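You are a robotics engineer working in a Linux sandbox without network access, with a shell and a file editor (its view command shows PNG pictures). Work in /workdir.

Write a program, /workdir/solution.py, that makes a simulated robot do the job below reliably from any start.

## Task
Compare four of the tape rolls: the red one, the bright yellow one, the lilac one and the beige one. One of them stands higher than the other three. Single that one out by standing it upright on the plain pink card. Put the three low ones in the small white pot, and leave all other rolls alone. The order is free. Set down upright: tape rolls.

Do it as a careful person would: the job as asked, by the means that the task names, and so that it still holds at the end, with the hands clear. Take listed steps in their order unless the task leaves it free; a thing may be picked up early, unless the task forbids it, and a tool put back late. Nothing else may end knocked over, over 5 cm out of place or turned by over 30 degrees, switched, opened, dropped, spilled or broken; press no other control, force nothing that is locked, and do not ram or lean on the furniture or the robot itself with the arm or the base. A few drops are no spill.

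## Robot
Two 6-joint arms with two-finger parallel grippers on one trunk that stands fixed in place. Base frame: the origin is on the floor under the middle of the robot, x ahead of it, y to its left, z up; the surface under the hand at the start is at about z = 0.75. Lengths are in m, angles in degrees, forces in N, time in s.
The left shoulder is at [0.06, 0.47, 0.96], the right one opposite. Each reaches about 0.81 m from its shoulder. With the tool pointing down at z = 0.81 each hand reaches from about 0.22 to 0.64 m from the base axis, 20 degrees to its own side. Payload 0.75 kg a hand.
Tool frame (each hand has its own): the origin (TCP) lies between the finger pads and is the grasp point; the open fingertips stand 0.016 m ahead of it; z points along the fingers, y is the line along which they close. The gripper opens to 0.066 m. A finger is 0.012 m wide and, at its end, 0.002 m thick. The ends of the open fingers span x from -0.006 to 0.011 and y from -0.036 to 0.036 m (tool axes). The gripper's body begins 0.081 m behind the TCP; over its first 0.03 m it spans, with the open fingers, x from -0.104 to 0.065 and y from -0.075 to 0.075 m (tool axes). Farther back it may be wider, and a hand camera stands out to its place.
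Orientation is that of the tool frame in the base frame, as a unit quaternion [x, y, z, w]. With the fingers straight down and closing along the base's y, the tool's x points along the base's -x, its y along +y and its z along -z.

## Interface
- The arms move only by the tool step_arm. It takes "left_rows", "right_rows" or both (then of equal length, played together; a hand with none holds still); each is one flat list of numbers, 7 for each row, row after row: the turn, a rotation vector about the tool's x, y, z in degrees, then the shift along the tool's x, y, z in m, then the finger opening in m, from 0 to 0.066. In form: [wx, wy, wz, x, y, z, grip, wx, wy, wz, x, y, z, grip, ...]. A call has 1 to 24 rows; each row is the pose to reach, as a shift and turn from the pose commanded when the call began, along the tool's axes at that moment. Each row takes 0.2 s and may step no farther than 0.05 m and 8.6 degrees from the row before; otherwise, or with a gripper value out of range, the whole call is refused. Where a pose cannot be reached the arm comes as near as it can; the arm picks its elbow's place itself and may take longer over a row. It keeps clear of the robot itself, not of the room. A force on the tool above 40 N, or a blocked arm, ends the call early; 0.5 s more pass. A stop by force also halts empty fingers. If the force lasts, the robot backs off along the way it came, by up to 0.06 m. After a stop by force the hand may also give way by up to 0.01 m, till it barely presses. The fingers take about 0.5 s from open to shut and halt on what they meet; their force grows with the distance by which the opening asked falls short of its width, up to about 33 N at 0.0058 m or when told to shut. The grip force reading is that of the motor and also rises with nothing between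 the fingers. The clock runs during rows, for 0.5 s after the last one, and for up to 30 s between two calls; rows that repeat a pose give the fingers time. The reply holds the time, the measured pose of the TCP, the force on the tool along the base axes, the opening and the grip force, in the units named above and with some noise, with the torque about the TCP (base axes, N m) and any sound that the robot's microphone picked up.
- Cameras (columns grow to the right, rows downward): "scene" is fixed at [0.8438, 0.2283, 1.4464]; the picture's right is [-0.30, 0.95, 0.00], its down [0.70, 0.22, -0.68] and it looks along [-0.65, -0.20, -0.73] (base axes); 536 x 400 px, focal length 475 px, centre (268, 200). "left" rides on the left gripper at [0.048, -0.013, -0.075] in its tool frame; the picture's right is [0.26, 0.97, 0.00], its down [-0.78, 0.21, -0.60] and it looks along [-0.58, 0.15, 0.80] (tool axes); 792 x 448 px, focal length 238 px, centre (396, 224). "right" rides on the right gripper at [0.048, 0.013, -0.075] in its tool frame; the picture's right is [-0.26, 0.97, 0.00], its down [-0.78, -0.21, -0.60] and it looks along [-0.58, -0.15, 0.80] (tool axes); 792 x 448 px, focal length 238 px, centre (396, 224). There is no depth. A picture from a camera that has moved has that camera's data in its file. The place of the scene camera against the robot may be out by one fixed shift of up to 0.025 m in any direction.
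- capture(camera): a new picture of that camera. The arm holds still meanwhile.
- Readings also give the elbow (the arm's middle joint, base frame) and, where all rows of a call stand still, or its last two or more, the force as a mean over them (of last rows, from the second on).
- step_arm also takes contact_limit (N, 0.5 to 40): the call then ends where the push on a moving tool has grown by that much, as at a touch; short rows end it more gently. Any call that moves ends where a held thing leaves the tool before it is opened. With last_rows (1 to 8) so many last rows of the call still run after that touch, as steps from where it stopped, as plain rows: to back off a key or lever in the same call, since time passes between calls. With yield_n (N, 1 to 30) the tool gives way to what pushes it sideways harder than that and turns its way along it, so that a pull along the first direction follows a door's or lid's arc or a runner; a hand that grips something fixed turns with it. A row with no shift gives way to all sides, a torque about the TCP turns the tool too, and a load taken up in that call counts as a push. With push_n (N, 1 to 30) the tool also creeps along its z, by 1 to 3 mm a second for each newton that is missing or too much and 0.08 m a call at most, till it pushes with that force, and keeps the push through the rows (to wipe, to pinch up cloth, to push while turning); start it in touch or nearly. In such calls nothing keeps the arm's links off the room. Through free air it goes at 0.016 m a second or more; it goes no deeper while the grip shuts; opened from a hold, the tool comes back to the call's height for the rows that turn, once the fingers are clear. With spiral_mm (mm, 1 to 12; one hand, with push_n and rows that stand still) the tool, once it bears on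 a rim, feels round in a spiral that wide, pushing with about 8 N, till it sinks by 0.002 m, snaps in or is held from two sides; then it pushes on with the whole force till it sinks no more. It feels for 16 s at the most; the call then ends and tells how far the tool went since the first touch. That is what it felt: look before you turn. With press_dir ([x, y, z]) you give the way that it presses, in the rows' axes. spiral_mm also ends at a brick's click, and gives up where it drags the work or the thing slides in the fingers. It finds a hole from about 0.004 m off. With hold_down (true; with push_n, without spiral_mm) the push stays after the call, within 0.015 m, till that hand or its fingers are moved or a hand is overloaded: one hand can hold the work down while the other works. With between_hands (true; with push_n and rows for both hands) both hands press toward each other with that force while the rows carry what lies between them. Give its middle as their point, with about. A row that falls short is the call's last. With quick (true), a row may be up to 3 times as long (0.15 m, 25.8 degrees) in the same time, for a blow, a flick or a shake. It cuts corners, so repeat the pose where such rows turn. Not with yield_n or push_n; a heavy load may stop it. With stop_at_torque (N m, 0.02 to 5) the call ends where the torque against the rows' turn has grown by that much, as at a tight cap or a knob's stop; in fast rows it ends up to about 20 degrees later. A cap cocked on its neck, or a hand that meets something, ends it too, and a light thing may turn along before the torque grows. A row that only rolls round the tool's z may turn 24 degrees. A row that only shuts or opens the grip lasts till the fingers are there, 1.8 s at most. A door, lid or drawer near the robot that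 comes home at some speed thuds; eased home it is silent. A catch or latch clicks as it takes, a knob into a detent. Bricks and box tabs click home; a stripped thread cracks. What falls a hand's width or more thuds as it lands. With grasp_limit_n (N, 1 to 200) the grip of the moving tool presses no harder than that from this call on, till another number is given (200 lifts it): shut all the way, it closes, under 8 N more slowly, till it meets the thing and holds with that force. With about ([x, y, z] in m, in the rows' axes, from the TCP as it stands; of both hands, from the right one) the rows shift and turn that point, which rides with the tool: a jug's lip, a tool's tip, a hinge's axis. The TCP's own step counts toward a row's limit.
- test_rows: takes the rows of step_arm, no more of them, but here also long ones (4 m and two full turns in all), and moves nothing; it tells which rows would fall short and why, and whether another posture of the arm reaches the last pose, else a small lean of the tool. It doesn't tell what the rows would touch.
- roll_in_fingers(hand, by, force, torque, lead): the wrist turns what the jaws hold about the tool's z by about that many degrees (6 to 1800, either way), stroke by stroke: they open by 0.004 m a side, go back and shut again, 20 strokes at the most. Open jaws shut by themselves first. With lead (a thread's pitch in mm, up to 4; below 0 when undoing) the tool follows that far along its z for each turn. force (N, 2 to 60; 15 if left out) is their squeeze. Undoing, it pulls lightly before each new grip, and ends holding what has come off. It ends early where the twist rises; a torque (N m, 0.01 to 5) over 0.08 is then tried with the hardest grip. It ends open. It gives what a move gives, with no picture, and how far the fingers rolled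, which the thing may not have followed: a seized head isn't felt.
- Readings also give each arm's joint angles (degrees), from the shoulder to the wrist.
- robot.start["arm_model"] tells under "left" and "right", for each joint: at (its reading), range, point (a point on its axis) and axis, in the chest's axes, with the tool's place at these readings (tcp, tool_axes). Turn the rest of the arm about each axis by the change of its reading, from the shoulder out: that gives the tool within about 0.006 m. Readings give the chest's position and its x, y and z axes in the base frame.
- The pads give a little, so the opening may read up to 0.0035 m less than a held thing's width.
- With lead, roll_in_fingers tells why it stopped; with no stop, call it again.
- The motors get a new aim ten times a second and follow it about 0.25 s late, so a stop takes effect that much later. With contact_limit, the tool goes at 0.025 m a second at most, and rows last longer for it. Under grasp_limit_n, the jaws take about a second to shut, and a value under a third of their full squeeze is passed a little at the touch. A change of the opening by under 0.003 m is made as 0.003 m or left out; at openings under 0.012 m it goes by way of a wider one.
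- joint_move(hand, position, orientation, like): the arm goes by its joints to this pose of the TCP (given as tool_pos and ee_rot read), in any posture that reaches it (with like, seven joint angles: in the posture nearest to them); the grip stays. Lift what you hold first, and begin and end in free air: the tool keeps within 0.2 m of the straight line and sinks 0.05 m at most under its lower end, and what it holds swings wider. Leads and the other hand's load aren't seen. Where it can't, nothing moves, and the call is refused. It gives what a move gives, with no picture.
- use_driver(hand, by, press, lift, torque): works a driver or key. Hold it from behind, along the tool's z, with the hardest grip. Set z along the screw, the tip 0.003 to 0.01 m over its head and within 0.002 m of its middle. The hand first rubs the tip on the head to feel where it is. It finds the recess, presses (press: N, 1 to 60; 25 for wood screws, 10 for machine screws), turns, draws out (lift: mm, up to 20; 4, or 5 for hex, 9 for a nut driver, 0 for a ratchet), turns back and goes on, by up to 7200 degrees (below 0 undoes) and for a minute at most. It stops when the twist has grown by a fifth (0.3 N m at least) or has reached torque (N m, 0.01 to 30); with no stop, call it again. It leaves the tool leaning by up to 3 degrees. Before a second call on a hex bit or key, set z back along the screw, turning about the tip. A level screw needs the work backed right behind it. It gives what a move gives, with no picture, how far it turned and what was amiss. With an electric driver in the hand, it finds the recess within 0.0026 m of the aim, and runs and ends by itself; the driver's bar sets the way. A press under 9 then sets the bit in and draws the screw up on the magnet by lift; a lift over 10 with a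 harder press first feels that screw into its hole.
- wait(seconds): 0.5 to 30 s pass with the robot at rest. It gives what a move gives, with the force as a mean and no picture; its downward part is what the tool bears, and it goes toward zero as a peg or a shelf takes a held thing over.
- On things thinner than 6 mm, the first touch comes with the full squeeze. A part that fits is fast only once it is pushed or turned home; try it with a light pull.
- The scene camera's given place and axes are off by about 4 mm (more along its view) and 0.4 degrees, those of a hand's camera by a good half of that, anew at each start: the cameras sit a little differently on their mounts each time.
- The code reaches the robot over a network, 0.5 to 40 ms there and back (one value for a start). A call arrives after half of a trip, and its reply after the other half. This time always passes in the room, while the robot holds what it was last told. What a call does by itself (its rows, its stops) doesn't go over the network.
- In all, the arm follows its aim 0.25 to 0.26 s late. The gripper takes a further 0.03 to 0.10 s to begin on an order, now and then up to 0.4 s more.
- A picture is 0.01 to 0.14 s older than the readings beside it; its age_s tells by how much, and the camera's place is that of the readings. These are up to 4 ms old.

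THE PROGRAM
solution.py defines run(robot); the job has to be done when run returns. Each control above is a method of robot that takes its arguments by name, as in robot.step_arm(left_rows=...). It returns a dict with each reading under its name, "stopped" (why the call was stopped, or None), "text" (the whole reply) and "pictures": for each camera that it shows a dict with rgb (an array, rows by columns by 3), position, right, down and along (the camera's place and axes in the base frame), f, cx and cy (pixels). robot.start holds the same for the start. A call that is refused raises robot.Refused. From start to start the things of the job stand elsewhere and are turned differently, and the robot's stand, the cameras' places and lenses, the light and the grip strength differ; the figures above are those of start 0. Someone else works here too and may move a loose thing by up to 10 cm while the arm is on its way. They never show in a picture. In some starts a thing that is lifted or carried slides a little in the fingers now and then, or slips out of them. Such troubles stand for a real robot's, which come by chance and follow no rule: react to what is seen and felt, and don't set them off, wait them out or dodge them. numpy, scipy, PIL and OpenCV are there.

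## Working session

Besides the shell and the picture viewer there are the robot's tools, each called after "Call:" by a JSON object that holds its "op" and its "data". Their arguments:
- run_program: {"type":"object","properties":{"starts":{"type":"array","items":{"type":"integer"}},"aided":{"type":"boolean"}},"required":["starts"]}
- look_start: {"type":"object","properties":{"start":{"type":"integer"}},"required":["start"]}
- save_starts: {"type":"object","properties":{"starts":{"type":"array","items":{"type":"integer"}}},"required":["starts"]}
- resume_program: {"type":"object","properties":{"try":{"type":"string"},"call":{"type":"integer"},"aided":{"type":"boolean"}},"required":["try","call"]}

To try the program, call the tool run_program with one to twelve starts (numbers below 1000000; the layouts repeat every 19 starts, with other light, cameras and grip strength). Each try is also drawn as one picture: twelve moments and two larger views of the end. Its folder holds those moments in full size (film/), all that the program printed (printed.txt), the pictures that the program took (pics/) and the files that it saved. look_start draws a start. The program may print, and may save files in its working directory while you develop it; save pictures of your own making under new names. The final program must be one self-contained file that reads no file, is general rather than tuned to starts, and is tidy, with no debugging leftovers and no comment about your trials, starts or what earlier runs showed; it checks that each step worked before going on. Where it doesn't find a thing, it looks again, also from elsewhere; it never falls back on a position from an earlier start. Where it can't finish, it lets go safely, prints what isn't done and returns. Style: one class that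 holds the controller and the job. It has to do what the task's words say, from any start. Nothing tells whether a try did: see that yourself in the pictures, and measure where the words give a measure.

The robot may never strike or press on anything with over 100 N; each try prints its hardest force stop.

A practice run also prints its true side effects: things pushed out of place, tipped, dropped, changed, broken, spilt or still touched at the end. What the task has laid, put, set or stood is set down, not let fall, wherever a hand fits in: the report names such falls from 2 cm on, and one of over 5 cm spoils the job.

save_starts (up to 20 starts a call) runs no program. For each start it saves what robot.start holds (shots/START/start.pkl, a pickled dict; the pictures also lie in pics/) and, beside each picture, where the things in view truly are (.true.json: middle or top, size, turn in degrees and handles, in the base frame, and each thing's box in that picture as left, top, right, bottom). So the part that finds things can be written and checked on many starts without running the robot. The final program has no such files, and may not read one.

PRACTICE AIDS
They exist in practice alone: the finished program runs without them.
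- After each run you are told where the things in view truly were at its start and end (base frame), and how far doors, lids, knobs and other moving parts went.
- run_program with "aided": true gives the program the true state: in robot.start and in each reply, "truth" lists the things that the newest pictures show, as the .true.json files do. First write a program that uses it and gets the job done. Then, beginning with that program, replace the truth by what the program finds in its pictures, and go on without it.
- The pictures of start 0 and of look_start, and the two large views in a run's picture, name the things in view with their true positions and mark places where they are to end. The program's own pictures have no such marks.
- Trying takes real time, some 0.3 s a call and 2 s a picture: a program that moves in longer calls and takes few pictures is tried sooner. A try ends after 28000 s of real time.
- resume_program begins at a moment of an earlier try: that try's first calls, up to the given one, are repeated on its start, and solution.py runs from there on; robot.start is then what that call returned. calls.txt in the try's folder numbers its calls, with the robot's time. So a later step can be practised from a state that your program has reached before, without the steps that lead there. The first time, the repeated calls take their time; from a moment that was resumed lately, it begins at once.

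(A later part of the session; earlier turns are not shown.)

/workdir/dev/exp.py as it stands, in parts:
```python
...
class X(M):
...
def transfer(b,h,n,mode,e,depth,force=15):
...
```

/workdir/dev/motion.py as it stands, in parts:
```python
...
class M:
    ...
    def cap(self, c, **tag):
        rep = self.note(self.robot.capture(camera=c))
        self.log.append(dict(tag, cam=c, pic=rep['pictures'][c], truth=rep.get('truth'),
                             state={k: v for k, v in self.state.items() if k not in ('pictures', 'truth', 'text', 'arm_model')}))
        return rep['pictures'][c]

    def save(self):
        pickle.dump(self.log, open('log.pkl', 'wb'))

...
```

```bash
cd /workdir; cat dev/exp.py; cat dev/e5.py; cat dev/common.py; cat dev/show.py
```

```text
np.set_printoptions(linewidth=220,suppress=True,precision=4)
class X(M):
    def __init__(s,robot):
        M.__init__(s,robot); s.err={h:np.eye(3) for h in('left','right')}; s.mount={}
        for h in s.err:
            p=robot.start['pictures'][h]; t,R=s.pose(h); v=make_view(p); v.eye=R.T@(p['position']-t); v.axes=v.axes@R
            s.mount[h]=mount_error(v,s.state[h+'_width'])[0]
        for h in s.err:
            p=np.array([0.27,0.36 if h=='left' else -0.36,1.0]); R=attitude(s.bearing(h,p)[0],0)
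            s.note(robot.joint_move(hand=h,position=list(p),orientation=list(Rotation.from_matrix(R).as_quat()))); s.aim[h]=(p,R)
    def true(s,h):
        p,R=s.pose(h); return p,s.err[h]@R
    def view(s,h,**tag):
        pic=s.cap(h,**tag); t,R=s.pose(h); E=s.err[h]; w=s.state[h+'_width']
        return make_view(pic,eye=t+E@(pic['position']-t+R@s.mount[h]),axes=np.array([pic[k] for k in('right','down','along')])@E.T,
                         hidden=[t+finger(w,k,[0,.06]).reshape(-1,3)@(E@R).T for k in(-1,1)])
    def see(s,h,n,top,wide=False,held=None,**tag):
        v=s.view(h,name=n,**tag); H={'pot':.07,'beige':.044}.get(n,.015)
        if held is not None:
            p,R=s.true(h); a=np.linspace(0,6.28,24)[:,None]; c=p+R@held
            ring=.0215*(np.cos(a)*[1,0,0]+np.sin(a)*[0,1,0]); hide(v,np.vstack([c+ring,c+ring-[0,0,.015]]))
        g=(-.012,0,.012) if wide else (0,)
        q=max((fit(v,n,top+[dx,dy,0],H,tilt=.06 if wide else .02,inside=held is None) for dx in g for dy in g),key=lambda q:q.match)
        q=fit(v,n,q.top,H,axis=q.axis,tilt=.03,reach=.002,inside=held is None)
        dR=turn(np.cross(q.axis,UP)); p=s.pose(h)[0]; s.err[h]=dR@s.err[h]; top2=p+dR@(q.top-p)
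        dbg('  see',n,'match %.2f seen %.2f'%(q.match,q.seen),top2,'shift',((top2-top)*1e3).round(1),'err',np.degrees(rotvec(s.err[h])).round(1))
        return top2
    def go(s,h,p,R,fine=0,**k):
        for i in range(1+fine):
            rep=s.move(h,[(np.array(p),s.err[h].T@R)],**k)
            if np.linalg.norm(s.pose(h)[0]-p)<.0012: break
        return rep
    def top(s,n):
        t=s.truth[NAMES[n]]; return np.r_[t['centre'][:2],t['foot_top_z'][1]]
    def tr(s,n):
        t=s.truth[NAMES[n]]; dbg('  TRUTH',n,t['centre'],t['tilt'],t['foot_top_z'])
def transfer(b,h,n,mode,e,depth,force=15):
    top=b.top(n); yaw=b.bearing(h,top)[0]; lean=np.radians(4.5); R=attitude(yaw,lean)
    tip=np.array([.0032,0,.0157])
    off={'out':0,'in':0,'wall':.0175}[mode]; w={'out':.066,'in':0.0,'wall':.022}[mode]
    b.go(h,top+[0,0,.11]-R@tip,R,grip=.066); top=b.see(h,n,b.top(n),True)
    side=R[:,1]*off
    b.go(h,top+[0,0,.03]+side-R@tip,R,step=.015); top=b.see(h,n,top)
    b.go(h,top+[0,0,.008]+side-R@tip,R,step=.015,grip=w,fine=2); top=b.see(h,n,top)
    b.go(h,top+[0,0,-e]+side-R@tip,R,step=.006,fine=2); b.view(h,name=n,tag='pre')
    r=b.note(b.robot.step_arm(**{h+'_rows':[0,0,0,0,0,0,.024 if mode=='in' else 0]*4},grasp_limit_n=force)); b.grip[h]=.024 if mode=='in' else 0
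    dbg('GRIP',mode,r[h+'_width'],r[h+'_grip_force']); b.view(h,name=n,tag='shut'); b.tr(n)
    p,R1=b.true(h); held=R1.T@(top-p); w=r[h+'_width']
    b.go(h,p+[0,0,.03],R,step=.01); b.view(h,name=n,tag='lift'); b.tr(n)
    b.go(h,p+[0,0,.11],R); b.tr(n)
    if b.top(n)[2]<.78: dbg('NOT HELD'); b.go(h,p+[0,0,.11],R,grip=.066); return
    pot=b.top('pot'); R=attitude(b.bearing(h,pot)[0],lean); side=R[:,1]*(.008 if mode=='wall' else 0)
    b.go(h,pot+[0,0,.05]+side-R@tip,R); pot=b.see(h,'pot',b.top('pot'),True,held); b.tr(n)
    b.go(h,pot+[0,0,.02]+side-R@tip,R,step=.01,fine=2); pot=b.see(h,'pot',pot,False,held)
    for d in depth:
        b.go(h,pot+[0,0,-d]+side-R@tip,R,step=.006,fine=1); b.view(h,name='pot',tag='in'); b.tr(n); b.tr('pot')
    g=0 if mode=='in' else w+.007
    r=b.note(b.robot.step_arm(**{h+'_rows':[0,0,0,0,0,0,g]*3})); b.grip[h]=g; dbg('RELEASE',r[h+'_width'],r['text'][-200:] if 'sound' in r['text'] else '')
    b.view(h,name='pot',tag='rel'); b.tr(n); b.tr('pot')
    b.go(h,pot+[0,0,.06]+side-R@tip,R,step=.015); b.view(h,name='pot',tag='after'); b.tr(n); b.tr('pot')
def run(robot):
    b=X(robot)
    transfer(b,'right','yellow','out',.008,[0,.012,.018,.024])
    transfer(b,'right','lilac','in',.011,[0,.02,.03])
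    transfer(b,'right','lilac','wall',.010,[0,.02,.03]) if b.top('lilac')[2]<.77 else 0
    b.save()
import pickle,numpy as np,cv2,sys,json,glob
sys.path.insert(0,'/workdir/dev')
np.set_printoptions(linewidth=220,suppress=True,precision=2)
NAMES={'beige':'wide map tape roll','card':'pink journalling card','pot':'small white pot','red':'spare red tape roll','lilac':'spare lilac tape roll','yellow':'spare mustard tape roll'}
from scipy.spatial.transform import Rotation
def toolpose(e,h=None):
    h=h or e['cam']; s=e['state']
    return np.array(s[h+'_tool_pos']),Rotation.from_quat(s[h+'_ee_rot']).as_matrix(),s[h+'_width']
def crop(V,view,rgb,r,size=260,half=None):
    pts,found,good=r.dbg[:3]; px=V.project(view,pts); c=(px.max(0)+px.min(0))/2; half=half or max(16,np.ptp(px,axis=0).max()*.62)
    k=size/2/half; Mx=np.array([[k,0,size/2-k*c[0]],[0,k,size/2-k*c[1]]])
    im=cv2.warpAffine(rgb,Mx,(size,size),flags=cv2.INTER_CUBIC)
    for p,g in zip(px,good):
        q=(Mx@np.r_[p,1]*16).round().astype(int); cv2.circle(im,tuple(q),12,(0,255,0) if g else (255,0,255),-1,cv2.LINE_AA,4)
    return im
def sheet(ims,cols,out='pics/a.png'):
    ims=list(ims); ims+=[np.zeros_like(ims[0])]*(-len(ims)%cols)
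    cv2.imwrite(out,np.vstack([np.hstack(ims[i:i+cols]) for i in range(0,len(ims),cols)])[...,::-1])
def calib(V,L):
    out={}
    for h in ('left','right'):
        S=[]
        for e in L:
            if e['cam']==h and e['state'][h+'_width']>.06:
                t,R,w=toolpose(e); p=e['pic']; v=V.make_view(p); v.eye=R.T@(p['position']-t); v.axes=v.axes@R
                s,q=V.mount_error(v,w)
                if q>.7: S.append(s)
        if S: out[h]=np.median(S,0); out[h+'sd']=np.std(S,0)
    return out
def handview(V,e,cal):
    t,R,w=toolpose(e); p=e['pic']
    return V.make_view(p,eye=p['position']+R@cal[e['cam']],hidden=[t+V.finger(w,s,[0,.06]).reshape(-1,3)@R.T for s in(-1,1)])
from common import *
L=pickle.load(open(f'runs/{sys.argv[1]}/log.pkl','rb')); idx=eval(sys.argv[2]) if len(sys.argv)>2 else range(len(L)); cols=int(sys.argv[3]) if len(sys.argv)>3 else 5
ims=[]
for i in idx:
    if i>=len(L): break
    e=L[i]; im=e['pic']['rgb']; im=im[20:300,240:556].copy() if e['cam']!='scene' else cv2.resize(im,(316,280))
    cv2.putText(im,f"{i} {e.get('name','')} {e.get('tag','')}",(3,14),0,.5,(0,255,255),1,cv2.LINE_AA); ims.append(im)
sheet(ims,cols)
```

View /workdir/start0/pics/000_scene.png

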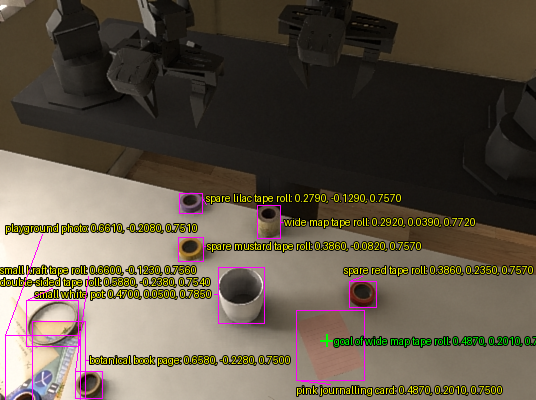

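```bash
cd /workdir; cat runs/008_start7/dbg.txt | cut -c1-220 | head -90; cat shots/0/pics/*scene*.true.json | head -c 3000
```

```text
right t 5.7 goal [ 0.3876 -0.2188  0.8909] err [-3.8 -2.2 -4.5] [-0.8  0.8 -0. ] F [-8.0, -7.9, 1.6] w 0.066 0.1  [0.07 0.55 0.19] [0.16 0.92 0.53]
  see yellow match 0.94 seen 1.00 [ 0.3894 -0.2246  0.7605] shift [ 3.4 -4.6 -4.5] err [ 3.  -0.7  0. ]
right t 8.2 goal [ 0.391  -0.2234  0.8064] err [-2.5 -2.4 -4.7] [-0.3  0.4  0.1] F [2.1, 1.0, 6.5] w 0.066 0.0  [0.07 0.7  0.46] [0.16 0.84 0.38]
  see yellow match 0.92 seen 1.00 [ 0.3883 -0.2231  0.763 ] shift [-1.1  1.4  2.5] err [ 3.2 -0.6 -0. ]
right t 9.2 goal [ 0.3898 -0.222   0.7869] err [ 0.1 -1.1 -1. ] [-0.2  0.3  0.1] F [-7.9, -6.7, 4.8] w 0.066 0.0  [0.07 0.81 0.46] [0.16 0.77 0.38]
right t 10.0 goal [ 0.3898 -0.222   0.7869] err [ 0.8 -0.7 -1.5] [-0.2  0.1 -0.5] F [7.6, 5.4, -3.5] w 0.066 0.1  [0.07 0.81 0.46] [0.16 0.77 0.38]
right t 10.7 goal [ 0.3898 -0.222   0.7869] err [ 0.8 -0.6 -2.9] [-0.  -0.2  0.4] F [9.1, 7.6, -5.1] w 0.066 0.0  [0.07 0.81 0.46] [0.16 0.77 0.38]
  see yellow match 0.89 seen 1.00 [ 0.3879 -0.2225  0.7631] shift [-0.4  0.6  0. ] err [ 3.1 -0.7  0. ]
right t 12.0 goal [ 0.3895 -0.2213  0.771 ] err [0.5 0.3 0. ] [ 0.1 -0.2 -0.4] F [-0.4, -1.6, 4.9] w 0.066 0.0  [0.07 0.8  0.46] [0.16 0.78 0.38]
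GRIP out 0.0424 12.7
  TRUTH yellow [0.386, -0.22, 0.757] 0 [0.75, 0.765]
right t 16.4 goal [ 0.3892 -0.2214  0.7989] err [ 0.4 -0.6 -3. ] [-0.1 -0.  -0.4] F [3.2, 1.3, -8.7] w 0.0424 15.8  [0.07 0.98 0.46] [0.16 0.87 0.38]
  TRUTH yellow [0.386, -0.22, 0.785] 0 [0.777, 0.792]
right t 17.6 goal [ 0.3892 -0.2214  0.8789] err [-0.9 -0.6 -2. ] [-0.3  0.3  0.3] F [1.3, 0.5, -8.6] w 0.0424 16.3  [0.07 1.08 0.48] [0.16 0.93 0.39]
  TRUTH yellow [0.384, -0.219, 0.865] 0 [0.858, 0.873]
right t 19.5 goal [ 0.3551 -0.0374  0.8859] err [-1.6 -2.5  0.3] [-0.3  0.  -0.1] F [-11.0, -16.2, -1.0] w 0.0424 15.5  [0.1  0.87 0.83] [0.15 1.05 0.59]
  see pot match 0.84 seen 0.64 [ 0.3595 -0.0462  0.8205] shift [ 5.5 -7.2  0.5] err [ 2.1 -0.2 -0. ]
  TRUTH yellow [0.348, -0.037, 0.875] 1 [0.867, 0.883]
right t 21.2 goal [ 0.3607 -0.0446  0.8564] err [-0.3 -1.3 -2.7] [-0.5  0.1  0. ] F [2.2, 2.8, 5.5] w 0.0424 16.0  [0.11 0.99 0.86] [0.15 0.99 0.57]
right t 21.9 goal [ 0.3607 -0.0446  0.8564] err [-0.6 -0.4 -3.3] [-0.2  0.2  0. ] F [7.4, 12.3, -3.0] w 0.0424 16.5  [0.11 0.99 0.86] [0.15 0.99 0.57]
right t 22.7 goal [ 0.3607 -0.0446  0.8564] err [1.8 2.6 1.9] [ 0.3 -0.1  0.1] F [-3.0, -2.7, -5.9] w 0.0424 16.3  [0.11 0.99 0.86] [0.15 0.99 0.57]
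  see pot match 0.80 seen 0.63 [ 0.3587 -0.0449  0.8193] shift [-0.9  1.4 -1.2] err [ 2.1 -0.4 -0. ]
right t 24.1 goal [ 0.3598 -0.0433  0.8352] err [ 1.9  0.8 -0.4] [ 0.2 -0.1  0.3] F [3.1, 1.6, 5.2] w 0.0424 16.1  [0.11 1.07 0.74] [0.15 0.94 0.64]
right t 24.8 goal [ 0.3598 -0.0433  0.8352] err [ 0.5 -0.5 -0.7] [-0.2  0.2 -0.2] F [3.6, 3.0, -3.8] w 0.0424 15.8  [0.11 1.07 0.74] [0.15 0.94 0.64]
  TRUTH yellow [0.355, -0.041, 0.824] 2 [0.815, 0.832]
  TRUTH pot [0.354, -0.039, 0.785] 0 [0.75, 0.82]
right t 25.8 goal [ 0.3598 -0.0433  0.8232] err [ 0.2 -0.  -0.9] [-0.3  0.1 -0.6] F [1.0, 2.1, 5.1] w 0.0424 15.6  [0.11 1.19 0.59] [0.15 0.88 0.72]
  TRUTH yellow [0.355, -0.04, 0.811] 2 [0.803, 0.82]
  TRUTH pot [0.354, -0.039, 0.785] 0 [0.75, 0.82]
right t 26.6 goal [ 0.3598 -0.0433  0.8172] err [-0.5  1.2 -0.5] [-0.1  0.   0.1] F [2.6, 2.1, 5.9] w 0.0424 15.6  [0.11 1.19 0.44] [0.15 0.88 0.8 ]
right t 27.3 goal [ 0.3598 -0.0433  0.8172] err [-0.8  1.1 -1.3] [ 0.  -0.1  0.3] F [8.5, 13.7, -2.1] w 0.0421 15.3  [0.11 1.19 0.44] [0.15 0.88 0.8 ]
  TRUTH yellow [0.355, -0.039, 0.805] 2 [0.797, 0.814]
  TRUTH pot [0.354, -0.04, 0.785] 1 [0.75, 0.821]
right t 28.1 goal [ 0.3598 -0.0433  0.8112] err [0.3 1.8 5.2] [ 0.6 -0.6  0.3] F [2.2, 4.5, 14.5] w 0.0421 15.7  [0.11 1.19 0.44] [0.15 0.88 0.8 ]
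right t 28.8 goal [ 0.3598 -0.0433  0.8112] err [0.8 2.3 5.3] [ 0.5 -0.3  0.3] F [-10.7, -12.6, 5.9] w 0.0421 15.4  [0.11 0.99 0.44] [0.15 0.98 0.8 ]
  TRUTH yellow [0.356, -0.038, 0.806] 2 [0.797, 0.814]
  TRUTH pot [0.355, -0.039, 0.786] 1 [0.75, 0.822]
RELEASE 0.0437 
  TRUTH yellow [0.357, -0.036, 0.762] 1 [0.754, 0.77]
  TRUTH pot [0.355, -0.039, 0.786] 1 [0.75, 0.821]
right t 36.5 goal [ 0.3598 -0.0433  0.8952] err [ 2.3 -0.4 -5.9] [-0.4  0.3  0.2] F [0.1, 1.0, -9.0] w 0.0437 0.2  [0.11 1.39 0.25] [0.15 1.21 0.69]
  TRUTH yellow [0.356, -0.041, 0.834] 2 [0.825, 0.842]
  TRUTH pot [0.355, -0.043, 0.857] 2 [0.821, 0.894]
right t 38.9 goal [ 0.4637 -0.2641  0.8909] err [-2.2 -1.6 -2.1] [-0.3  0.2 -0.4] F [16.1, 8.6, -2.7] w 0.0437 0.1  [0.13 1.34 0.52] [0.16 1.18 0.54]
  see lilac match 0.06 seen 1.00 [ 0.4676 -0.2534  0.7554] shift [ 5.6 11.6 -9.6] err [ 1.8 -0.9  0. ]
right t 41.4 goal [ 0.4694 -0.2525  0.8013] err [13.7  3.9 33. ] [ 1.7 -3.8 -0.1] F [-15.2, -9.8, 30.4] w 0.0439 0.0  [ 0.02 -0.22  0.52] [0.23 1.72 0.54]
  see lilac match 0.02 seen 1.00 [ 0.4674 -0.2531  0.7519] shift [-0.2  0.3 -3.5] err [ 1.8 -0.9  0. ]
right t 43.3 goal [ 0.4692 -0.2523  0.7758] err [10.   8.  20.1] [ 1.7 -2.5  0.1] F [-2.5, -0.7, -4.4] w 0.0 0.0 stopped in row 5 (right hand): the force on the tool passed its limit at 40 N (the readings are from after 
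right t 44.4 goal [ 0.4692 -0.2523  0.7758] err [ 9.7  7.2 20. ] [ 1.6 -2.4 -0.2] F [3.3, 3.8, 25.2] w 0.0 0.0  [ 0.02 -1.12  0.14] [0.23 1.72 0.75]
right t 45.3 goal [ 0.4692 -0.2523  0.7758] err [ 9.7  6.9 20.1] [ 1.6 -2.3 -0.1] F [-1.1, 2.5, 32.2] w 0.0 0.0  [ 0.02 -2.03 -0.24] [0.23 1.72 0.96]
  see lilac match 0.04 seen 0.99 [ 0.4697 -0.2543  0.7476] shift [ 2.3 -1.2 -4.3] err [ 1.5 -1.2  0. ]
right t 46.6 goal [ 0.4714 -0.2534  0.7526] err [ 7.4  8.4 42.9] [ 1.5 -2.7 -0.1] F [-8.0, -4.6, -0.8] w 0.0 0.0 stopped in row 4 (right hand): the force on the tool passed its limit at 49 N (the readings are from after 
right t 47.7 goal [ 0.4714 -0.2534  0.7526] err [ 7.5  8.4 43. ] [ 1.6 -2.6 -0.3] F [-7.4, -4.3, -0.2] w 0.0 0.1 stopped in row 4 (right hand): the force on the tool passed its limit at 46 N (the readings are from after 
right t 48.8 goal [ 0.4714 -0.2534  0.7526] err [ 8.2  8.7 42.9] [ 1.9 -2.9 -0.5] F [-4.1, -2.2, 0.4] w 0.0 0.1 stopped in row 3 (right hand): the force on the tool passed its limit at 56 N (the readings are from after t
GRIP in 0.0034 0.0
  TRUTH lilac [0.463, -0.262, 0.758] 0 [0.75, 0.765]
right t 56.4 goal [ 0.4805 -0.2446  0.8279] err [ -3.1  -0.5 -11.3] [-0.5  1.2  0.3] F [-2.9, -1.5, -8.9] w 0.0055 0.1  [ 0.02 -1.43 -0.21] [0.23 1.72 0.98]
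  TRUTH lilac [0.463, -0.262, 0.757] 0 [0.75, 0.765]
right t 57.7 goal [ 0.4805 -0.2446  0.9079] err [ -2.   -0.9 -10.9] [-0.6  1.2  0.5] F [0.6, 0.5, -10.4] w 0.0055 0.0  [ 0.02 -0.89 -0.13] [0.23 1.72 1.02]
  TRUTH lilac [0.463, -0.262, 0.757] 0 [0.75, 0.765]
NOT HELD
right t 59.2 goal [ 0.4805 -0.2446  0.9079] err [ 0.2 -1.8 -3.8] [-0.5  0.6 -0.3] F [3.4, 1.9, -9.4] w 0.0055 0.0  [ 0.02 -0.63 -0.13] [0.23 1.72 1.02]
right t 59.9 goal [ 0.4647 -0.2611  0.8909] err [-3.5 -2.  -6.9] [-0.8  1.2  0.5] F [16.1, 8.9, -4.2] w 0.0055 0.2  [ 0.04 -0.32  0.  ] [0.24 1.72 0.95]
  see lilac match 0.04 seen 1.00 [ 0.4611 -0.2503  0.7684] shift [-1.9 11.7  3.4] err [ 1.2 -0.5  0. ]
right t 62.6 goal [ 0.4548 -0.2339  0.8143] err [ -7.1  -2.4 -12.9] [-0.9  1.3  0.2] F [-0.1, 0.6, 7.2] w 0.0055 0.1  [0.15 0.19 0.4 ] [0.18 1.43 0.73]
  see lilac match 0.10 seen 0.51 [ 0.4558 -0.2495  0.7801] shift [-5.3  0.8 11.7] err [ 1.3 -0.5  0. ]
right t 64.0 goal [ 0.4495 -0.2331  0.804 ] err [-0.6  0.9 -1.1] [-0.1  0.1 -0.3] F [12.5, 7.1, -7.2] w 0.0055 0.0  [0.15 0.27 0.34] [0.18 1.48 0.76]
right t 64.9 goal [ 0.4495 -0.2331  0.804 ] err [ 0.5 -0.2  0.3] [-0.1 -0.   0.1] F [13.4, 9.9, -7.0] w 0.0055 0.1  [0.15 0.27 0.34] [0.18 1.48 0.76]
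  see lilac match 0.12 seen 0.53 [ 0.4505 -0.2469  0.7964] shift [-5.3  2.6 16.3] err [ 1.1 -0.7  0. ]
right t 65.9 goal [ 0.4442 -0.2305  0.8023] err [-0.2  0.8  0.9] [ 0.2 -0.1  0.3] F [13.8, 8.9, -7.7] w 0.0057 0.1  [0.17 0.27 0.38] [0.17 1.48 0.73]
right t 66.7 goal [ 0.4442 -0.2305  0.8023] err [ 3.8  2.2 -1.1] [ 0.3 -0.3 -0.1] F [-12.5, -6.8, 1.8] w 0.0057 0.0  [0.17 0.27 0.38] [0.17 1.48 0.73]
right t 67.4 goal [ 0.4442 -0.2305  0.8023] err [ 0.4 -2.2  0.2] [-0.   0.2 -0.2] F [12.1, 8.0, -9.6] w 0.0057 0.0  [0.17 0.23 0.43] [0.17 1.46 0.71]
GRIP wall 0.0 9.3
  TRUTH lilac [0.463, -0.261, 0.758] 0 [0.75, 0.765]
right t 70.3 goal [ 0.4438 -0.233   0.8343] err [3.1 2.2 6.5] [ 0.4 -0.4 -0.2] F [0.6, 0.4, -8.6] w 0.0 9.3  [0.17 0.05 0.07] [0.17 1.36 0.51]
  TRUTH lilac [0.464, -0.263, 0.757] 0 [0.75, 0.765]
right t 71.5 goal [ 0.4438 -0.233   0.9143] err [1.4 0.6 1.7] [ 0.2 -0.5 -0.1] F [1.4, -0.6, -7.2] w 0.0 9.3  [ 0.17 -0.03  0.04] [0.17 1.32 0.49]
  TRUTH lilac [0.464, -0.263, 0.757] 0 [0.75, 0.765]
NOT HELD
right t 72.7 goal [ 0.4438 -0.233   0.9143] err [ 0.7  0.4 -3.8] [-0.3  0.4  0.4] F [-11.7, -7.5, -1.0] w 0.066 0.1  [ 0.17 -0.03  0.04] [0.17 1.32 0.49]
{"time_s": 0.0, "things": [{"name": "wide map tape roll", "centre": [0.292, 0.039, 0.772], "size": [0.043, 0.043, 0.045], "yaw": 49.0, "tilt": 0, "foot_top_z": [0.75, 0.795], "box": [257, 205, 280, 238]}, {"name": "pink journalling card", "centre": [0.487, 0.201, 0.75], "size": [0.076, 0.102, 0.0], "yaw": 125.0, "tilt": 0, "foot_top_z": [0.75, 0.75], "box": [296, 310, 364, 380]}, {"name": "spare red tape roll", "centre": [0.386, 0.235, 0.757], "size": [0.043, 0.043, 0.015], "yaw": 92.0, "tilt": 0, "foot_top_z": [0.75, 0.765], "box": [349, 281, 376, 307]}, {"name": "spare lilac tape roll", "centre": [0.279, -0.129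, 0.757], "size": [0.043, 0.043, 0.015], "yaw": -81.0, "tilt": 0, "foot_top_z": [0.75, 0.765], "box": [179, 193, 202, 213]}, {"name": "spare mustard tape roll", "centre": [0.386, -0.082, 0.757], "size": [0.043, 0.043, 0.015], "yaw": -62.0, "tilt": 0, "foot_top_z": [0.75, 0.765], "box": [178, 237, 203, 261]}, {"name": "small white pot", "centre": [0.47, 0.05, 0.785], "size": [0.072, 0.07, 0.07], "yaw": 77.0, "tilt": 0, "foot_top_z": [0.75, 0.82], "box": [218, 267, 264, 323]}, {"name": "double-sided tape roll", "centre": [0.588, -0.238, 0.754], "size": [0.08, 0.08, 0.006], "yaw": 177.0, "tilt": 1, "foot_top_z": [0.75, 0.757], "box": [26, 300, 78, 346]}, {"name": "small kraft tape roll", "centre": [0.66, -0.123, 0.756], "size": [0.035, 0.035, 0.013], "yaw": -168.0, "tilt": 0, "foot_top_z": [0.75, 0.763], "box": [75, 371, 102, 398]}, {"name": "playground photo", "centre": [0.661, -0.208, 0.751], "corners": [[0.723, -0.235, 0.751], [0.709, -0.16, 0.751], [0.599, -0.18, 0.751], [0.613, -0.256, 0.751]], "top_z": 0.751, "own_corners": [[0.599, -0.18, 0.751], [0.613, -0.256, 0.751], [0.723, -0.235, 0.751], [0.709, -0.16, 0.751]], "lies_open": 1.0, "box": [5, 335, 80, 400]}, {"name": "botanical book page", "centre": [0.658, -0.228, 0.75], "corners": [[0.747, -0.266, 0.75], [0.712, -0.148, 0.75], [0.57, -0.19, 0.75], [0.605, -0.308, 0.75]], "top_z": 0.75, "own_corners": [[0.57, -0.19, 0.75], [0.605, -0.308, 0.75], [0.747, -0.266, 0.75], [0.712, -0.148, 0.75]], "lies_open": 1.0, "box": [32, 321, 85, 400]}]}
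```

```bash
cd /workdir; cat > dev/e6.py <<'EOF'
def run(robot):
    b=X(robot)
    transfer(b,'right','yellow','in',.009,[0,.02,.03,.036,.040])
    transfer(b,'right','lilac','in',.009,[0,.02,.03,.036,.040])
    b.cap('scene')
    b.save()
EOF
cat dev/motion.py dev/vision.py dev/exp.py dev/e6.py > solution.py
```

```text
(no output)
```

Call:
{"op": "run_program", "data": {"starts": [7], "aided": true}}

```text
start 7: the program ran to its end; ended at 73 s after 82 calls; force stops 0; side effects: none; picture: runs/009_start7/film.png
truly, at the start (base frame, m): wide map tape roll middle [0.335, 0.047, 0.772], turned 88.0 degrees; pink journalling card middle [0.475, -0.017, 0.75], turned -23.0 degrees; spare red tape roll middle [0.332, 0.201, 0.757], turned 6.0 degrees; white cup top [0.354, -0.039, 0.754], turned -167.0 degrees; spare lilac tape roll middle [0.462, -0.265, 0.757], turned -27.0 degrees; spare mustard tape roll middle [0.386, -0.22, 0.757], turned -160.0 degrees; small white pot middle [0.354, -0.039, 0.785], turned -167.0 degrees; curl of backing paper middle [0.616, 0.062, 0.753], its own corners [[0.645, 0.072, 0.75], [0.597, 0.035, 0.75], [0.597, 0.035, 0.756], [0.645, 0.072, 0.756]], 77% lying open; bead page marker middle [0.642, -0.021, 0.755], turned to 0.4 degrees (shut -100.0, open 100.0); bead page marker middle [0.643, -0.038, 0.755], turned to 0.4 degrees (shut -100.0, open 100.0); double-sided tape roll middle [0.588, -0.338, 0.754], turned 177.0 degrees; pen cap middle [0.549, 0.34, 0.756], turned -88.0 degrees; small kraft tape roll middle [0.66, -0.223, 0.756], turned -168.0 degrees
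truly, at the end (base frame, m): wide map tape roll middle [0.335, 0.047, 0.772], turned 88.0 degrees; pink journalling card middle [0.475, -0.017, 0.75], turned -23.0 degrees; spare red tape roll middle [0.332, 0.201, 0.757], turned 6.0 degrees; white cup top [0.353, -0.039, 0.754], turned -167.0 degrees; spare lilac tape roll middle [0.355, -0.038, 0.776], turned 3.0 degrees; spare mustard tape roll middle [0.353, -0.04, 0.761], turned -145.0 degrees; small white pot middle [0.353, -0.039, 0.785], turned -167.0 degrees; curl of backing paper middle [0.616, 0.062, 0.753], its own corners [[0.645, 0.072, 0.75], [0.597, 0.035, 0.75], [0.597, 0.035, 0.756], [0.645, 0.072, 0.756]], 77% lying open; bead page marker middle [0.642, -0.021, 0.755], turned to 0.4 degrees (shut -100.0, open 100.0); bead page marker middle [0.643, -0.038, 0.755], turned to 0.4 degrees (shut -100.0, open 100.0); small kraft tape roll middle [0.66, -0.223, 0.756], turned -168.0 degrees; double-sided tape roll middle [0.588, -0.338, 0.754], turned 177.0 degrees; meadow sticker photo middle [0.616, 0.423, 0.751], turned -90.0 degrees; checked page middle [0.758, -0.068, 0.757], turned to -0.0 degrees (shut 0.0, open 180.0); tea-stained page middle [0.758, -0.07, 0.756], turned to -0.0 degrees (shut 0.0, open 180.0); black tape roll middle [0.719, -0.217, 0.756], turned 145.0 degrees
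truly, parts that move: bead page marker turns from -100 (shut) to 100 (open) degrees: 0.4 at the start, 0.4 to 0.4 on the way, 0.4 at the end; bead page marker turns from -100 (shut) to 100 (open) degrees: 0.4 at the start, 0.4 to 0.4 on the way, 0.4 at the end; blue page turns from 0 (shut) to 180 (open) degrees: -0 at the start, -0 to -0 on the way, -0 at the end; checked page turns from 0 (shut) to 180 (open) degrees: -0 at the start, -0 to -0 on the way, -0 at the end; tea-stained page turns from 0 (shut) to 180 (open) degrees: -0 at the start, -0 to -0 on the way, -0 at the end; squared page turns from 0 (shut) to 180 (open) degrees: 180 at the start, 180 to 180 on the way, 180 at the end; bead page marker turns from -100 (shut) to 100 (open) degrees: 0.4 at the start, 0.4 to 0.4 on the way, 0.4 at the end
```

```bash
cd /workdir; cat runs/009_start7/dbg.txt | cut -c1-150; python3 dev/show.py 009_start7 "range(0,20)" 5
```

```text
right t 5.7 goal [ 0.3876 -0.2188  0.8909] err [-3.6 -2.1 -4.8] [-0.8  0.9 -0.1] F [-8.0, -7.9, 1.6] w 0.066 0.1  [0.05 0.6  0.14] [0.17 0.89 0.5 ]
  see yellow match 0.92 seen 1.00 [ 0.3891 -0.2249  0.7608] shift [ 3.1 -4.9 -4.2] err [ 2.9 -0.6  0. ]
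right t 8.0 goal [ 0.3907 -0.2237  0.8067] err [-2.1 -1.6 -3.7] [-0.2  0.2  0.3] F [2.3, 1.2, 5.6] w 0.066 0.2  [0.05 0.68 0.4 ] [0.17 0.84 0.36]
  see yellow match 0.90 seen 1.00 [ 0.3882 -0.2231  0.7627] shift [-0.9  1.8  1.9] err [ 3.2 -0.7  0. ]
right t 9.0 goal [ 0.3898 -0.2219  0.7866] err [-0.2 -1.  -1.3] [-0.1  0.1  0. ] F [-8.0, -7.6, 4.3] w 0.0 26.1  [0.05 0.74 0.4 ] [0.17 0.81 0.36]
right t 9.7 goal [ 0.3898 -0.2219  0.7866] err [ 1.8  0.4 -1.2] [ 0.1 -0.2  0. ] F [-2.3, -2.6, -5.0] w 0.0 25.6  [0.05 0.74 0.4 ] [0.17 0.81 0.36]
right t 10.4 goal [ 0.3898 -0.2219  0.7866] err [-0.6 -0.8 -1.6] [-0.2  0.2 -0. ] F [8.8, 5.5, -6.7] w 0.0 25.1  [0.05 0.74 0.4 ] [0.17 0.81 0.36]
  see yellow match 0.94 seen 0.57 [ 0.3877 -0.2229  0.7629] shift [-0.5  0.1  0.3] err [ 3.2 -0.4 -0. ]
right t 11.7 goal [ 0.3893 -0.2217  0.7698] err [-1.4 -1.7 -1.9] [-0.   0.3 -0.2] F [2.2, 0.6, 6.5] w 0.0 26.3  [0.05 0.77 0.4 ] [0.17 0.79 0.36]
right t 12.4 goal [ 0.3893 -0.2217  0.7698] err [-0.9 -1.7 -2.2] [-0.3  0.1 -0.2] F [-1.5, -3.3, -6.6] w 0.0 26.0  [0.05 0.77 0.4 ] [0.17 0.79 0.36]
right t 13.2 goal [ 0.3893 -0.2217  0.7698] err [-1.2 -0.9 -1.9] [-0.3  0.2  0. ] F [1.5, -0.3, -4.9] w 0.0 26.5  [0.05 0.77 0.4 ] [0.17 0.79 0.36]
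GRIP in 0.012 0.0
  TRUTH yellow [0.385, -0.221, 0.758] 0 [0.75, 0.765]
right t 21.1 goal [ 0.3887 -0.2222  0.7984] err [-0.9 -1.8 -3.8] [-0.3  0.6  0.1] F [1.3, 0.7, -8.9] w 0.012 0.1  [0.05 1.   0.4 ] [0.17 0.92 0.36]
  TRUTH yellow [0.384, -0.222, 0.784] 0 [0.776, 0.792]
right t 22.3 goal [ 0.3887 -0.2222  0.8784] err [-1.4 -0.7 -1.3] [ 0.   0.2 -0.1] F [0.0, -0.9, -8.3] w 0.012 0.1  [0.05 1.   0.54] [0.17 0.92 0.43]
  TRUTH yellow [0.383, -0.22, 0.866] 1 [0.859, 0.874]
right t 24.2 goal [ 0.3551 -0.0374  0.8859] err [ 1.5 -1.  -1.3] [-0.2 -0.  -0.3] F [-11.0, -15.9, -1.8] w 0.012 0.1  [-0.01  1.09  0.48] [0.2  0.86 0
  see pot match 0.80 seen 0.63 [ 0.3551 -0.0493  0.8179] shift [  1.1 -10.3  -2.1] err [-2.6  3.7 -0.1]
  TRUTH yellow [0.351, -0.035, 0.874] 1 [0.866, 0.882]
right t 26.1 goal [ 0.3562 -0.0477  0.8538] err [-0.7 -1.7 -5.3] [-0.5  0.6 -0.2] F [11.3, 17.1, -3.3] w 0.012 0.1  [-0.05  1.35  0.48] [0.18 1.01 0.4
right t 26.8 goal [ 0.3562 -0.0477  0.8538] err [-1.4 -1.4 -3.8] [-0.4  0.5 -0. ] F [3.6, 4.7, -7.9] w 0.012 0.0  [-0.05  1.5   0.48] [0.18 1.09 0.4 ]
right t 27.5 goal [ 0.3562 -0.0477  0.8538] err [0.5 2.5 1. ] [ 0.3 -0.  -0. ] F [1.7, -0.2, -8.3] w 0.012 0.1  [-0.05  1.5   0.48] [0.18 1.09 0.4 ]
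  see pot match 0.73 seen 0.66 [ 0.3573 -0.0451  0.8188] shift [2.2 4.2 0.8] err [ 1.2 -0.2 -0.1]
right t 29.0 goal [ 0.3584 -0.0435  0.8347] err [0.8 1.  1.2] [ 0.3 -0.3  0. ] F [-11.9, -14.9, 0.9] w 0.0122 0.2  [-0.05  1.43  0.5 ] [0.18 1.13 0.41
right t 29.7 goal [ 0.3584 -0.0435  0.8347] err [0.2 0.7 0.1] [ 0.   0.1 -0.1] F [-11.5, -15.0, 0.8] w 0.0122 0.1  [-0.05  1.43  0.5 ] [0.18 1.13 0.41
  TRUTH yellow [0.354, -0.04, 0.825] 3 [0.816, 0.833]
  TRUTH pot [0.354, -0.039, 0.785] 0 [0.75, 0.82]
right t 31.0 goal [ 0.3584 -0.0435  0.8147] err [-0.2  0.3  0. ] [ 0.1  0.1 -0. ] F [2.5, 2.8, 5.8] w 0.0122 0.0  [-0.05  1.43  0.49] [0.18 1.13 0.41]
  TRUTH yellow [0.354, -0.04, 0.804] 3 [0.796, 0.813]
  TRUTH pot [0.354, -0.039, 0.785] 0 [0.75, 0.82]
right t 32.0 goal [ 0.3584 -0.0435  0.8047] err [-0.   0.2  0.1] [ 0.1  0.1 -0. ] F [2.7, 3.1, 6.2] w 0.0122 0.0  [-0.05  1.41  0.49] [0.18 1.14 0.41]
  TRUTH yellow [0.354, -0.04, 0.795] 3 [0.786, 0.803]
  TRUTH pot [0.354, -0.039, 0.785] 0 [0.75, 0.82]
right t 33.0 goal [ 0.3584 -0.0435  0.7987] err [-0.5 -0.1  0.3] [ 0.   0.1 -0. ] F [1.3, 3.0, 5.0] w 0.0122 0.1  [-0.05  1.35  0.49] [0.18 1.17 0.41]
  TRUTH yellow [0.354, -0.041, 0.789] 3 [0.78, 0.798]
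  TRUTH pot [0.354, -0.039, 0.785] 0 [0.75, 0.82]
right t 33.8 goal [ 0.3584 -0.0435  0.7947] err [-0.4 -0.   0.4] [ 0.1  0.1 -0. ] F [1.5, 2.5, 5.2] w 0.0122 0.1  [-0.05  1.29  0.49] [0.18 1.2  0.41]
  TRUTH yellow [0.354, -0.041, 0.785] 3 [0.776, 0.793]
  TRUTH pot [0.354, -0.039, 0.785] 0 [0.75, 0.82]
RELEASE 0.0 
  TRUTH yellow [0.354, -0.04, 0.761] 0 [0.754, 0.769]
  TRUTH pot [0.354, -0.039, 0.785] 0 [0.75, 0.82]
right t 37.1 goal [ 0.3584 -0.0435  0.8947] err [ 0.1  0.7 -0.4] [-0.1  0.1  0. ] F [0.6, 0.2, -7.3] w 0.0 26.0  [-0.05  1.38  0.36] [0.18 1.25 0.34]
  TRUTH yellow [0.354, -0.04, 0.761] 0 [0.754, 0.769]
  TRUTH pot [0.354, -0.039, 0.785] 0 [0.75, 0.82]
right t 39.5 goal [ 0.4637 -0.2641  0.8909] err [-0.3  0.   2.9] [-0.  -0.2  0.2] F [15.6, 8.5, -1.9] w 0.066 0.0  [-0.03  1.22  0.34] [0.19 1.16 0.34
  see lilac match 0.90 seen 1.00 [ 0.4622 -0.2654  0.762 ] shift [ 0.2 -0.4 -3. ] err [ 4.4 -0.4 -0.1]
right t 41.8 goal [ 0.4639 -0.2646  0.8079] err [-1.2  0.1 -0.4] [-0.1  0.3 -0.1] F [1.2, 0.2, 5.5] w 0.066 0.0  [-0.01  1.24  0.34] [0.18 1.15 0.35]
  see lilac match 0.90 seen 1.00 [ 0.464  -0.2667  0.7634] shift [ 1.9 -1.2  1.4] err [ 3.8 -1.  -0. ]
right t 43.0 goal [ 0.4658 -0.2658  0.7873] err [-1.4 -0.4 -1.8] [-0.   0.1  0. ] F [1.9, 2.1, 6.0] w 0.0499 0.0  [-0.    1.26  0.34] [0.18 1.14 0.35]
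right t 43.9 goal [ 0.4658 -0.2658  0.7873] err [-0.7 -0.5  0. ] [-0.   0.2  0.1] F [0.9, 0.0, -8.0] w 0.0341 0.1  [-0.    1.26  0.34] [0.18 1.14 0.35
  see lilac match 0.88 seen 0.88 [ 0.4637 -0.2667  0.7632] shift [-0.3 -0.  -0.2] err [ 3.7 -1.  -0. ]
right t 45.1 goal [ 0.4654 -0.2658  0.7701] err [ 0.4 -0.8 -1. ] [ 0.  -0.1 -0.3] F [-2.2, 0.1, 7.3] w 0.0099 0.1  [-0.    1.29  0.34] [0.18 1.12 0.35
right t 45.8 goal [ 0.4654 -0.2658  0.7701] err [ 0.3  1.1 -0.6] [-0.1  0.1 -0.1] F [-0.2, -1.4, -8.4] w 0.0 18.6  [-0.    1.29  0.34] [0.18 1.12 0.35
right t 46.5 goal [ 0.4654 -0.2658  0.7701] err [-0.3  0.3 -0.1] [-0.1  0.1 -0.2] F [13.8, 8.1, -5.9] w 0.0 18.3  [-0.    1.29  0.34] [0.18 1.12 0.35]
GRIP in 0.014 0.1
  TRUTH lilac [0.463, -0.265, 0.759] 0 [0.752, 0.767]
right t 54.1 goal [ 0.4661 -0.2658  0.8023] err [ 0.3 -0.3  0.3] [-0.1 -0.2 -0.3] F [-0.8, -0.9, -8.9] w 0.014 0.0  [-0.    1.25  0.39] [0.18 1.1  0.3
  TRUTH lilac [0.463, -0.265, 0.79] 0 [0.782, 0.797]
right t 55.3 goal [ 0.4661 -0.2658  0.8823] err [-0.4 -0.7 -0.2] [ 0.1 -0.3  0.3] F [-0.4, 1.0, -8.4] w 0.014 0.0  [-0.    1.12  0.62] [0.18 1.03 0.5 
  TRUTH lilac [0.462, -0.265, 0.869] 1 [0.861, 0.877]
right t 57.6 goal [ 0.3551 -0.0374  0.8859] err [-1.5 -0.4  0.3] [-0.1  0.4  0.3] F [-10.6, -17.1, -1.7] w 0.014 0.0  [0.   1.08 0.66] [0.18 1.05 0.52
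  see pot match 0.49 seen 0.59 [ 0.3582 -0.045   0.8202] shift [ 4.2 -6.   0.2] err [ 0.1  2.6 -0.1]
  TRUTH lilac [0.347, -0.035, 0.874] 3 [0.865, 0.882]
right t 59.2 goal [ 0.3594 -0.0434  0.8561] err [-0.8 -1.3 -3. ] [-0.8  0.2 -0.1] F [11.3, 18.6, -3.2] w 0.0143 0.2  [0.   1.26 0.58] [0.18 1.15 0.57]
right t 60.0 goal [ 0.3594 -0.0434  0.8561] err [ 0.   0.2 -2. ] [-0.1 -0.1 -0.1] F [11.6, 18.1, -2.9] w 0.0143 0.1  [0.   1.26 0.58] [0.18 1.15 0.57]
right t 60.7 goal [ 0.3594 -0.0434  0.8561] err [-1.  -2.2 -2.2] [-0.7  0.3 -0.1] F [1.4, 3.5, -7.1] w 0.0143 0.0  [0.   1.26 0.58] [0.18 1.15 0.57]
  see pot match 0.61 seen 0.63 [ 0.3547 -0.0454  0.8173] shift [-3.5 -0.4 -2.9] err [-1.5  5.6 -0.2]
right t 62.1 goal [ 0.3558 -0.0438  0.8332] err [-0.3  0.2 -1.2] [-0.   0.5 -0.3] F [11.0, 15.8, -3.9] w 0.0143 0.0  [-0.03  1.26  0.45] [0.19 1.15 0.
right t 62.9 goal [ 0.3558 -0.0438  0.8332] err [-0.7 -1.  -2.5] [-0.3  0.3 -0.1] F [11.0, 15.7, -4.3] w 0.0143 0.1  [-0.03  1.26  0.45] [0.19 1.15 0.
  TRUTH lilac [0.352, -0.041, 0.819] 6 [0.808, 0.829]
  TRUTH pot [0.354, -0.039, 0.785] 0 [0.75, 0.82]
right t 64.0 goal [ 0.3558 -0.0438  0.8132] err [-0.4 -0.2 -2.3] [-0.4 -0.   0.3] F [1.9, 1.6, 5.1] w 0.0143 0.0  [-0.03  1.4   0.4 ] [0.19 1.08 0.67]
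right t 64.8 goal [ 0.3558 -0.0438  0.8132] err [-0.2 -2.2 -3.4] [-0.3  0.1  0. ] F [10.5, 16.0, -6.0] w 0.0143 0.0  [-0.03  1.4   0.4 ] [0.19 1.08 0.
  TRUTH lilac [0.352, -0.043, 0.798] 7 [0.787, 0.809]
  TRUTH pot [0.354, -0.039, 0.785] 0 [0.75, 0.82]
right t 65.7 goal [ 0.3558 -0.0438  0.8032] err [0.8 2.3 2.2] [ 0.5 -0.3  0.3] F [-7.9, -11.5, 4.7] w 0.0143 0.0  [-0.03  1.34  0.4 ] [0.19 1.11 0.67]
right t 66.5 goal [ 0.3558 -0.0438  0.8032] err [-1.7 -3.2 -3. ] [-0.4  0.2  0.2] F [3.4, 5.3, 3.8] w 0.0143 0.1  [-0.03  1.34  0.4 ] [0.19 1.11 0.67]
  TRUTH lilac [0.351, -0.044, 0.788] 6 [0.777, 0.799]
  TRUTH pot [0.353, -0.04, 0.786] 3 [0.749, 0.823]
right t 67.2 goal [ 0.3558 -0.0438  0.7972] err [1.4 1.3 2. ] [ 0.6 -0.3  0.2] F [-6.5, -9.4, 5.0] w 0.0143 0.0  [-0.03  1.21  0.47] [0.19 1.18 0.71]
right t 68.0 goal [ 0.3558 -0.0438  0.7972] err [ 0.8  1.7 -0.3] [ 0.2 -0.1  0.2] F [-6.8, -13.6, 2.6] w 0.0143 0.0  [-0.03  1.21  0.47] [0.19 1.18 0.
  TRUTH lilac [0.354, -0.039, 0.785] 7 [0.774, 0.796]
  TRUTH pot [0.353, -0.039, 0.786] 2 [0.749, 0.822]
right t 68.8 goal [ 0.3558 -0.0438  0.7932] err [1.2 1.1 2.5] [ 0.6 -0.4 -0.3] F [6.0, 5.8, 11.6] w 0.0143 0.1  [-0.03  1.21  0.47] [0.19 1.18 0.71]
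right t 69.5 goal [ 0.3558 -0.0438  0.7932] err [1.5 2.1 3.5] [ 0.4 -0.3  0. ] F [-4.9, -8.6, 7.5] w 0.0164 0.0  [-0.03  1.21  0.47] [0.19 1.18 0.71]
  TRUTH lilac [0.354, -0.039, 0.778] 3 [0.769, 0.787]
  TRUTH pot [0.352, -0.04, 0.786] 3 [0.749, 0.823]
RELEASE 0.0 
  TRUTH lilac [0.355, -0.038, 0.776] 0 [0.769, 0.784]
  TRUTH pot [0.353, -0.039, 0.785] 0 [0.75, 0.82]
right t 73.3 goal [ 0.3558 -0.0438  0.8932] err [ 1.2 -0.2  0.1] [-0.3 -0.2 -0. ] F [0.7, 1.2, -8.7] w 0.0 7.5  [-0.03  1.27  0.34] [0.19 1.22 0.64]
  TRUTH lilac [0.355, -0.038, 0.776] 0 [0.769, 0.784]
  TRUTH pot [0.353, -0.039, 0.785] 0 [0.75, 0.82]
```

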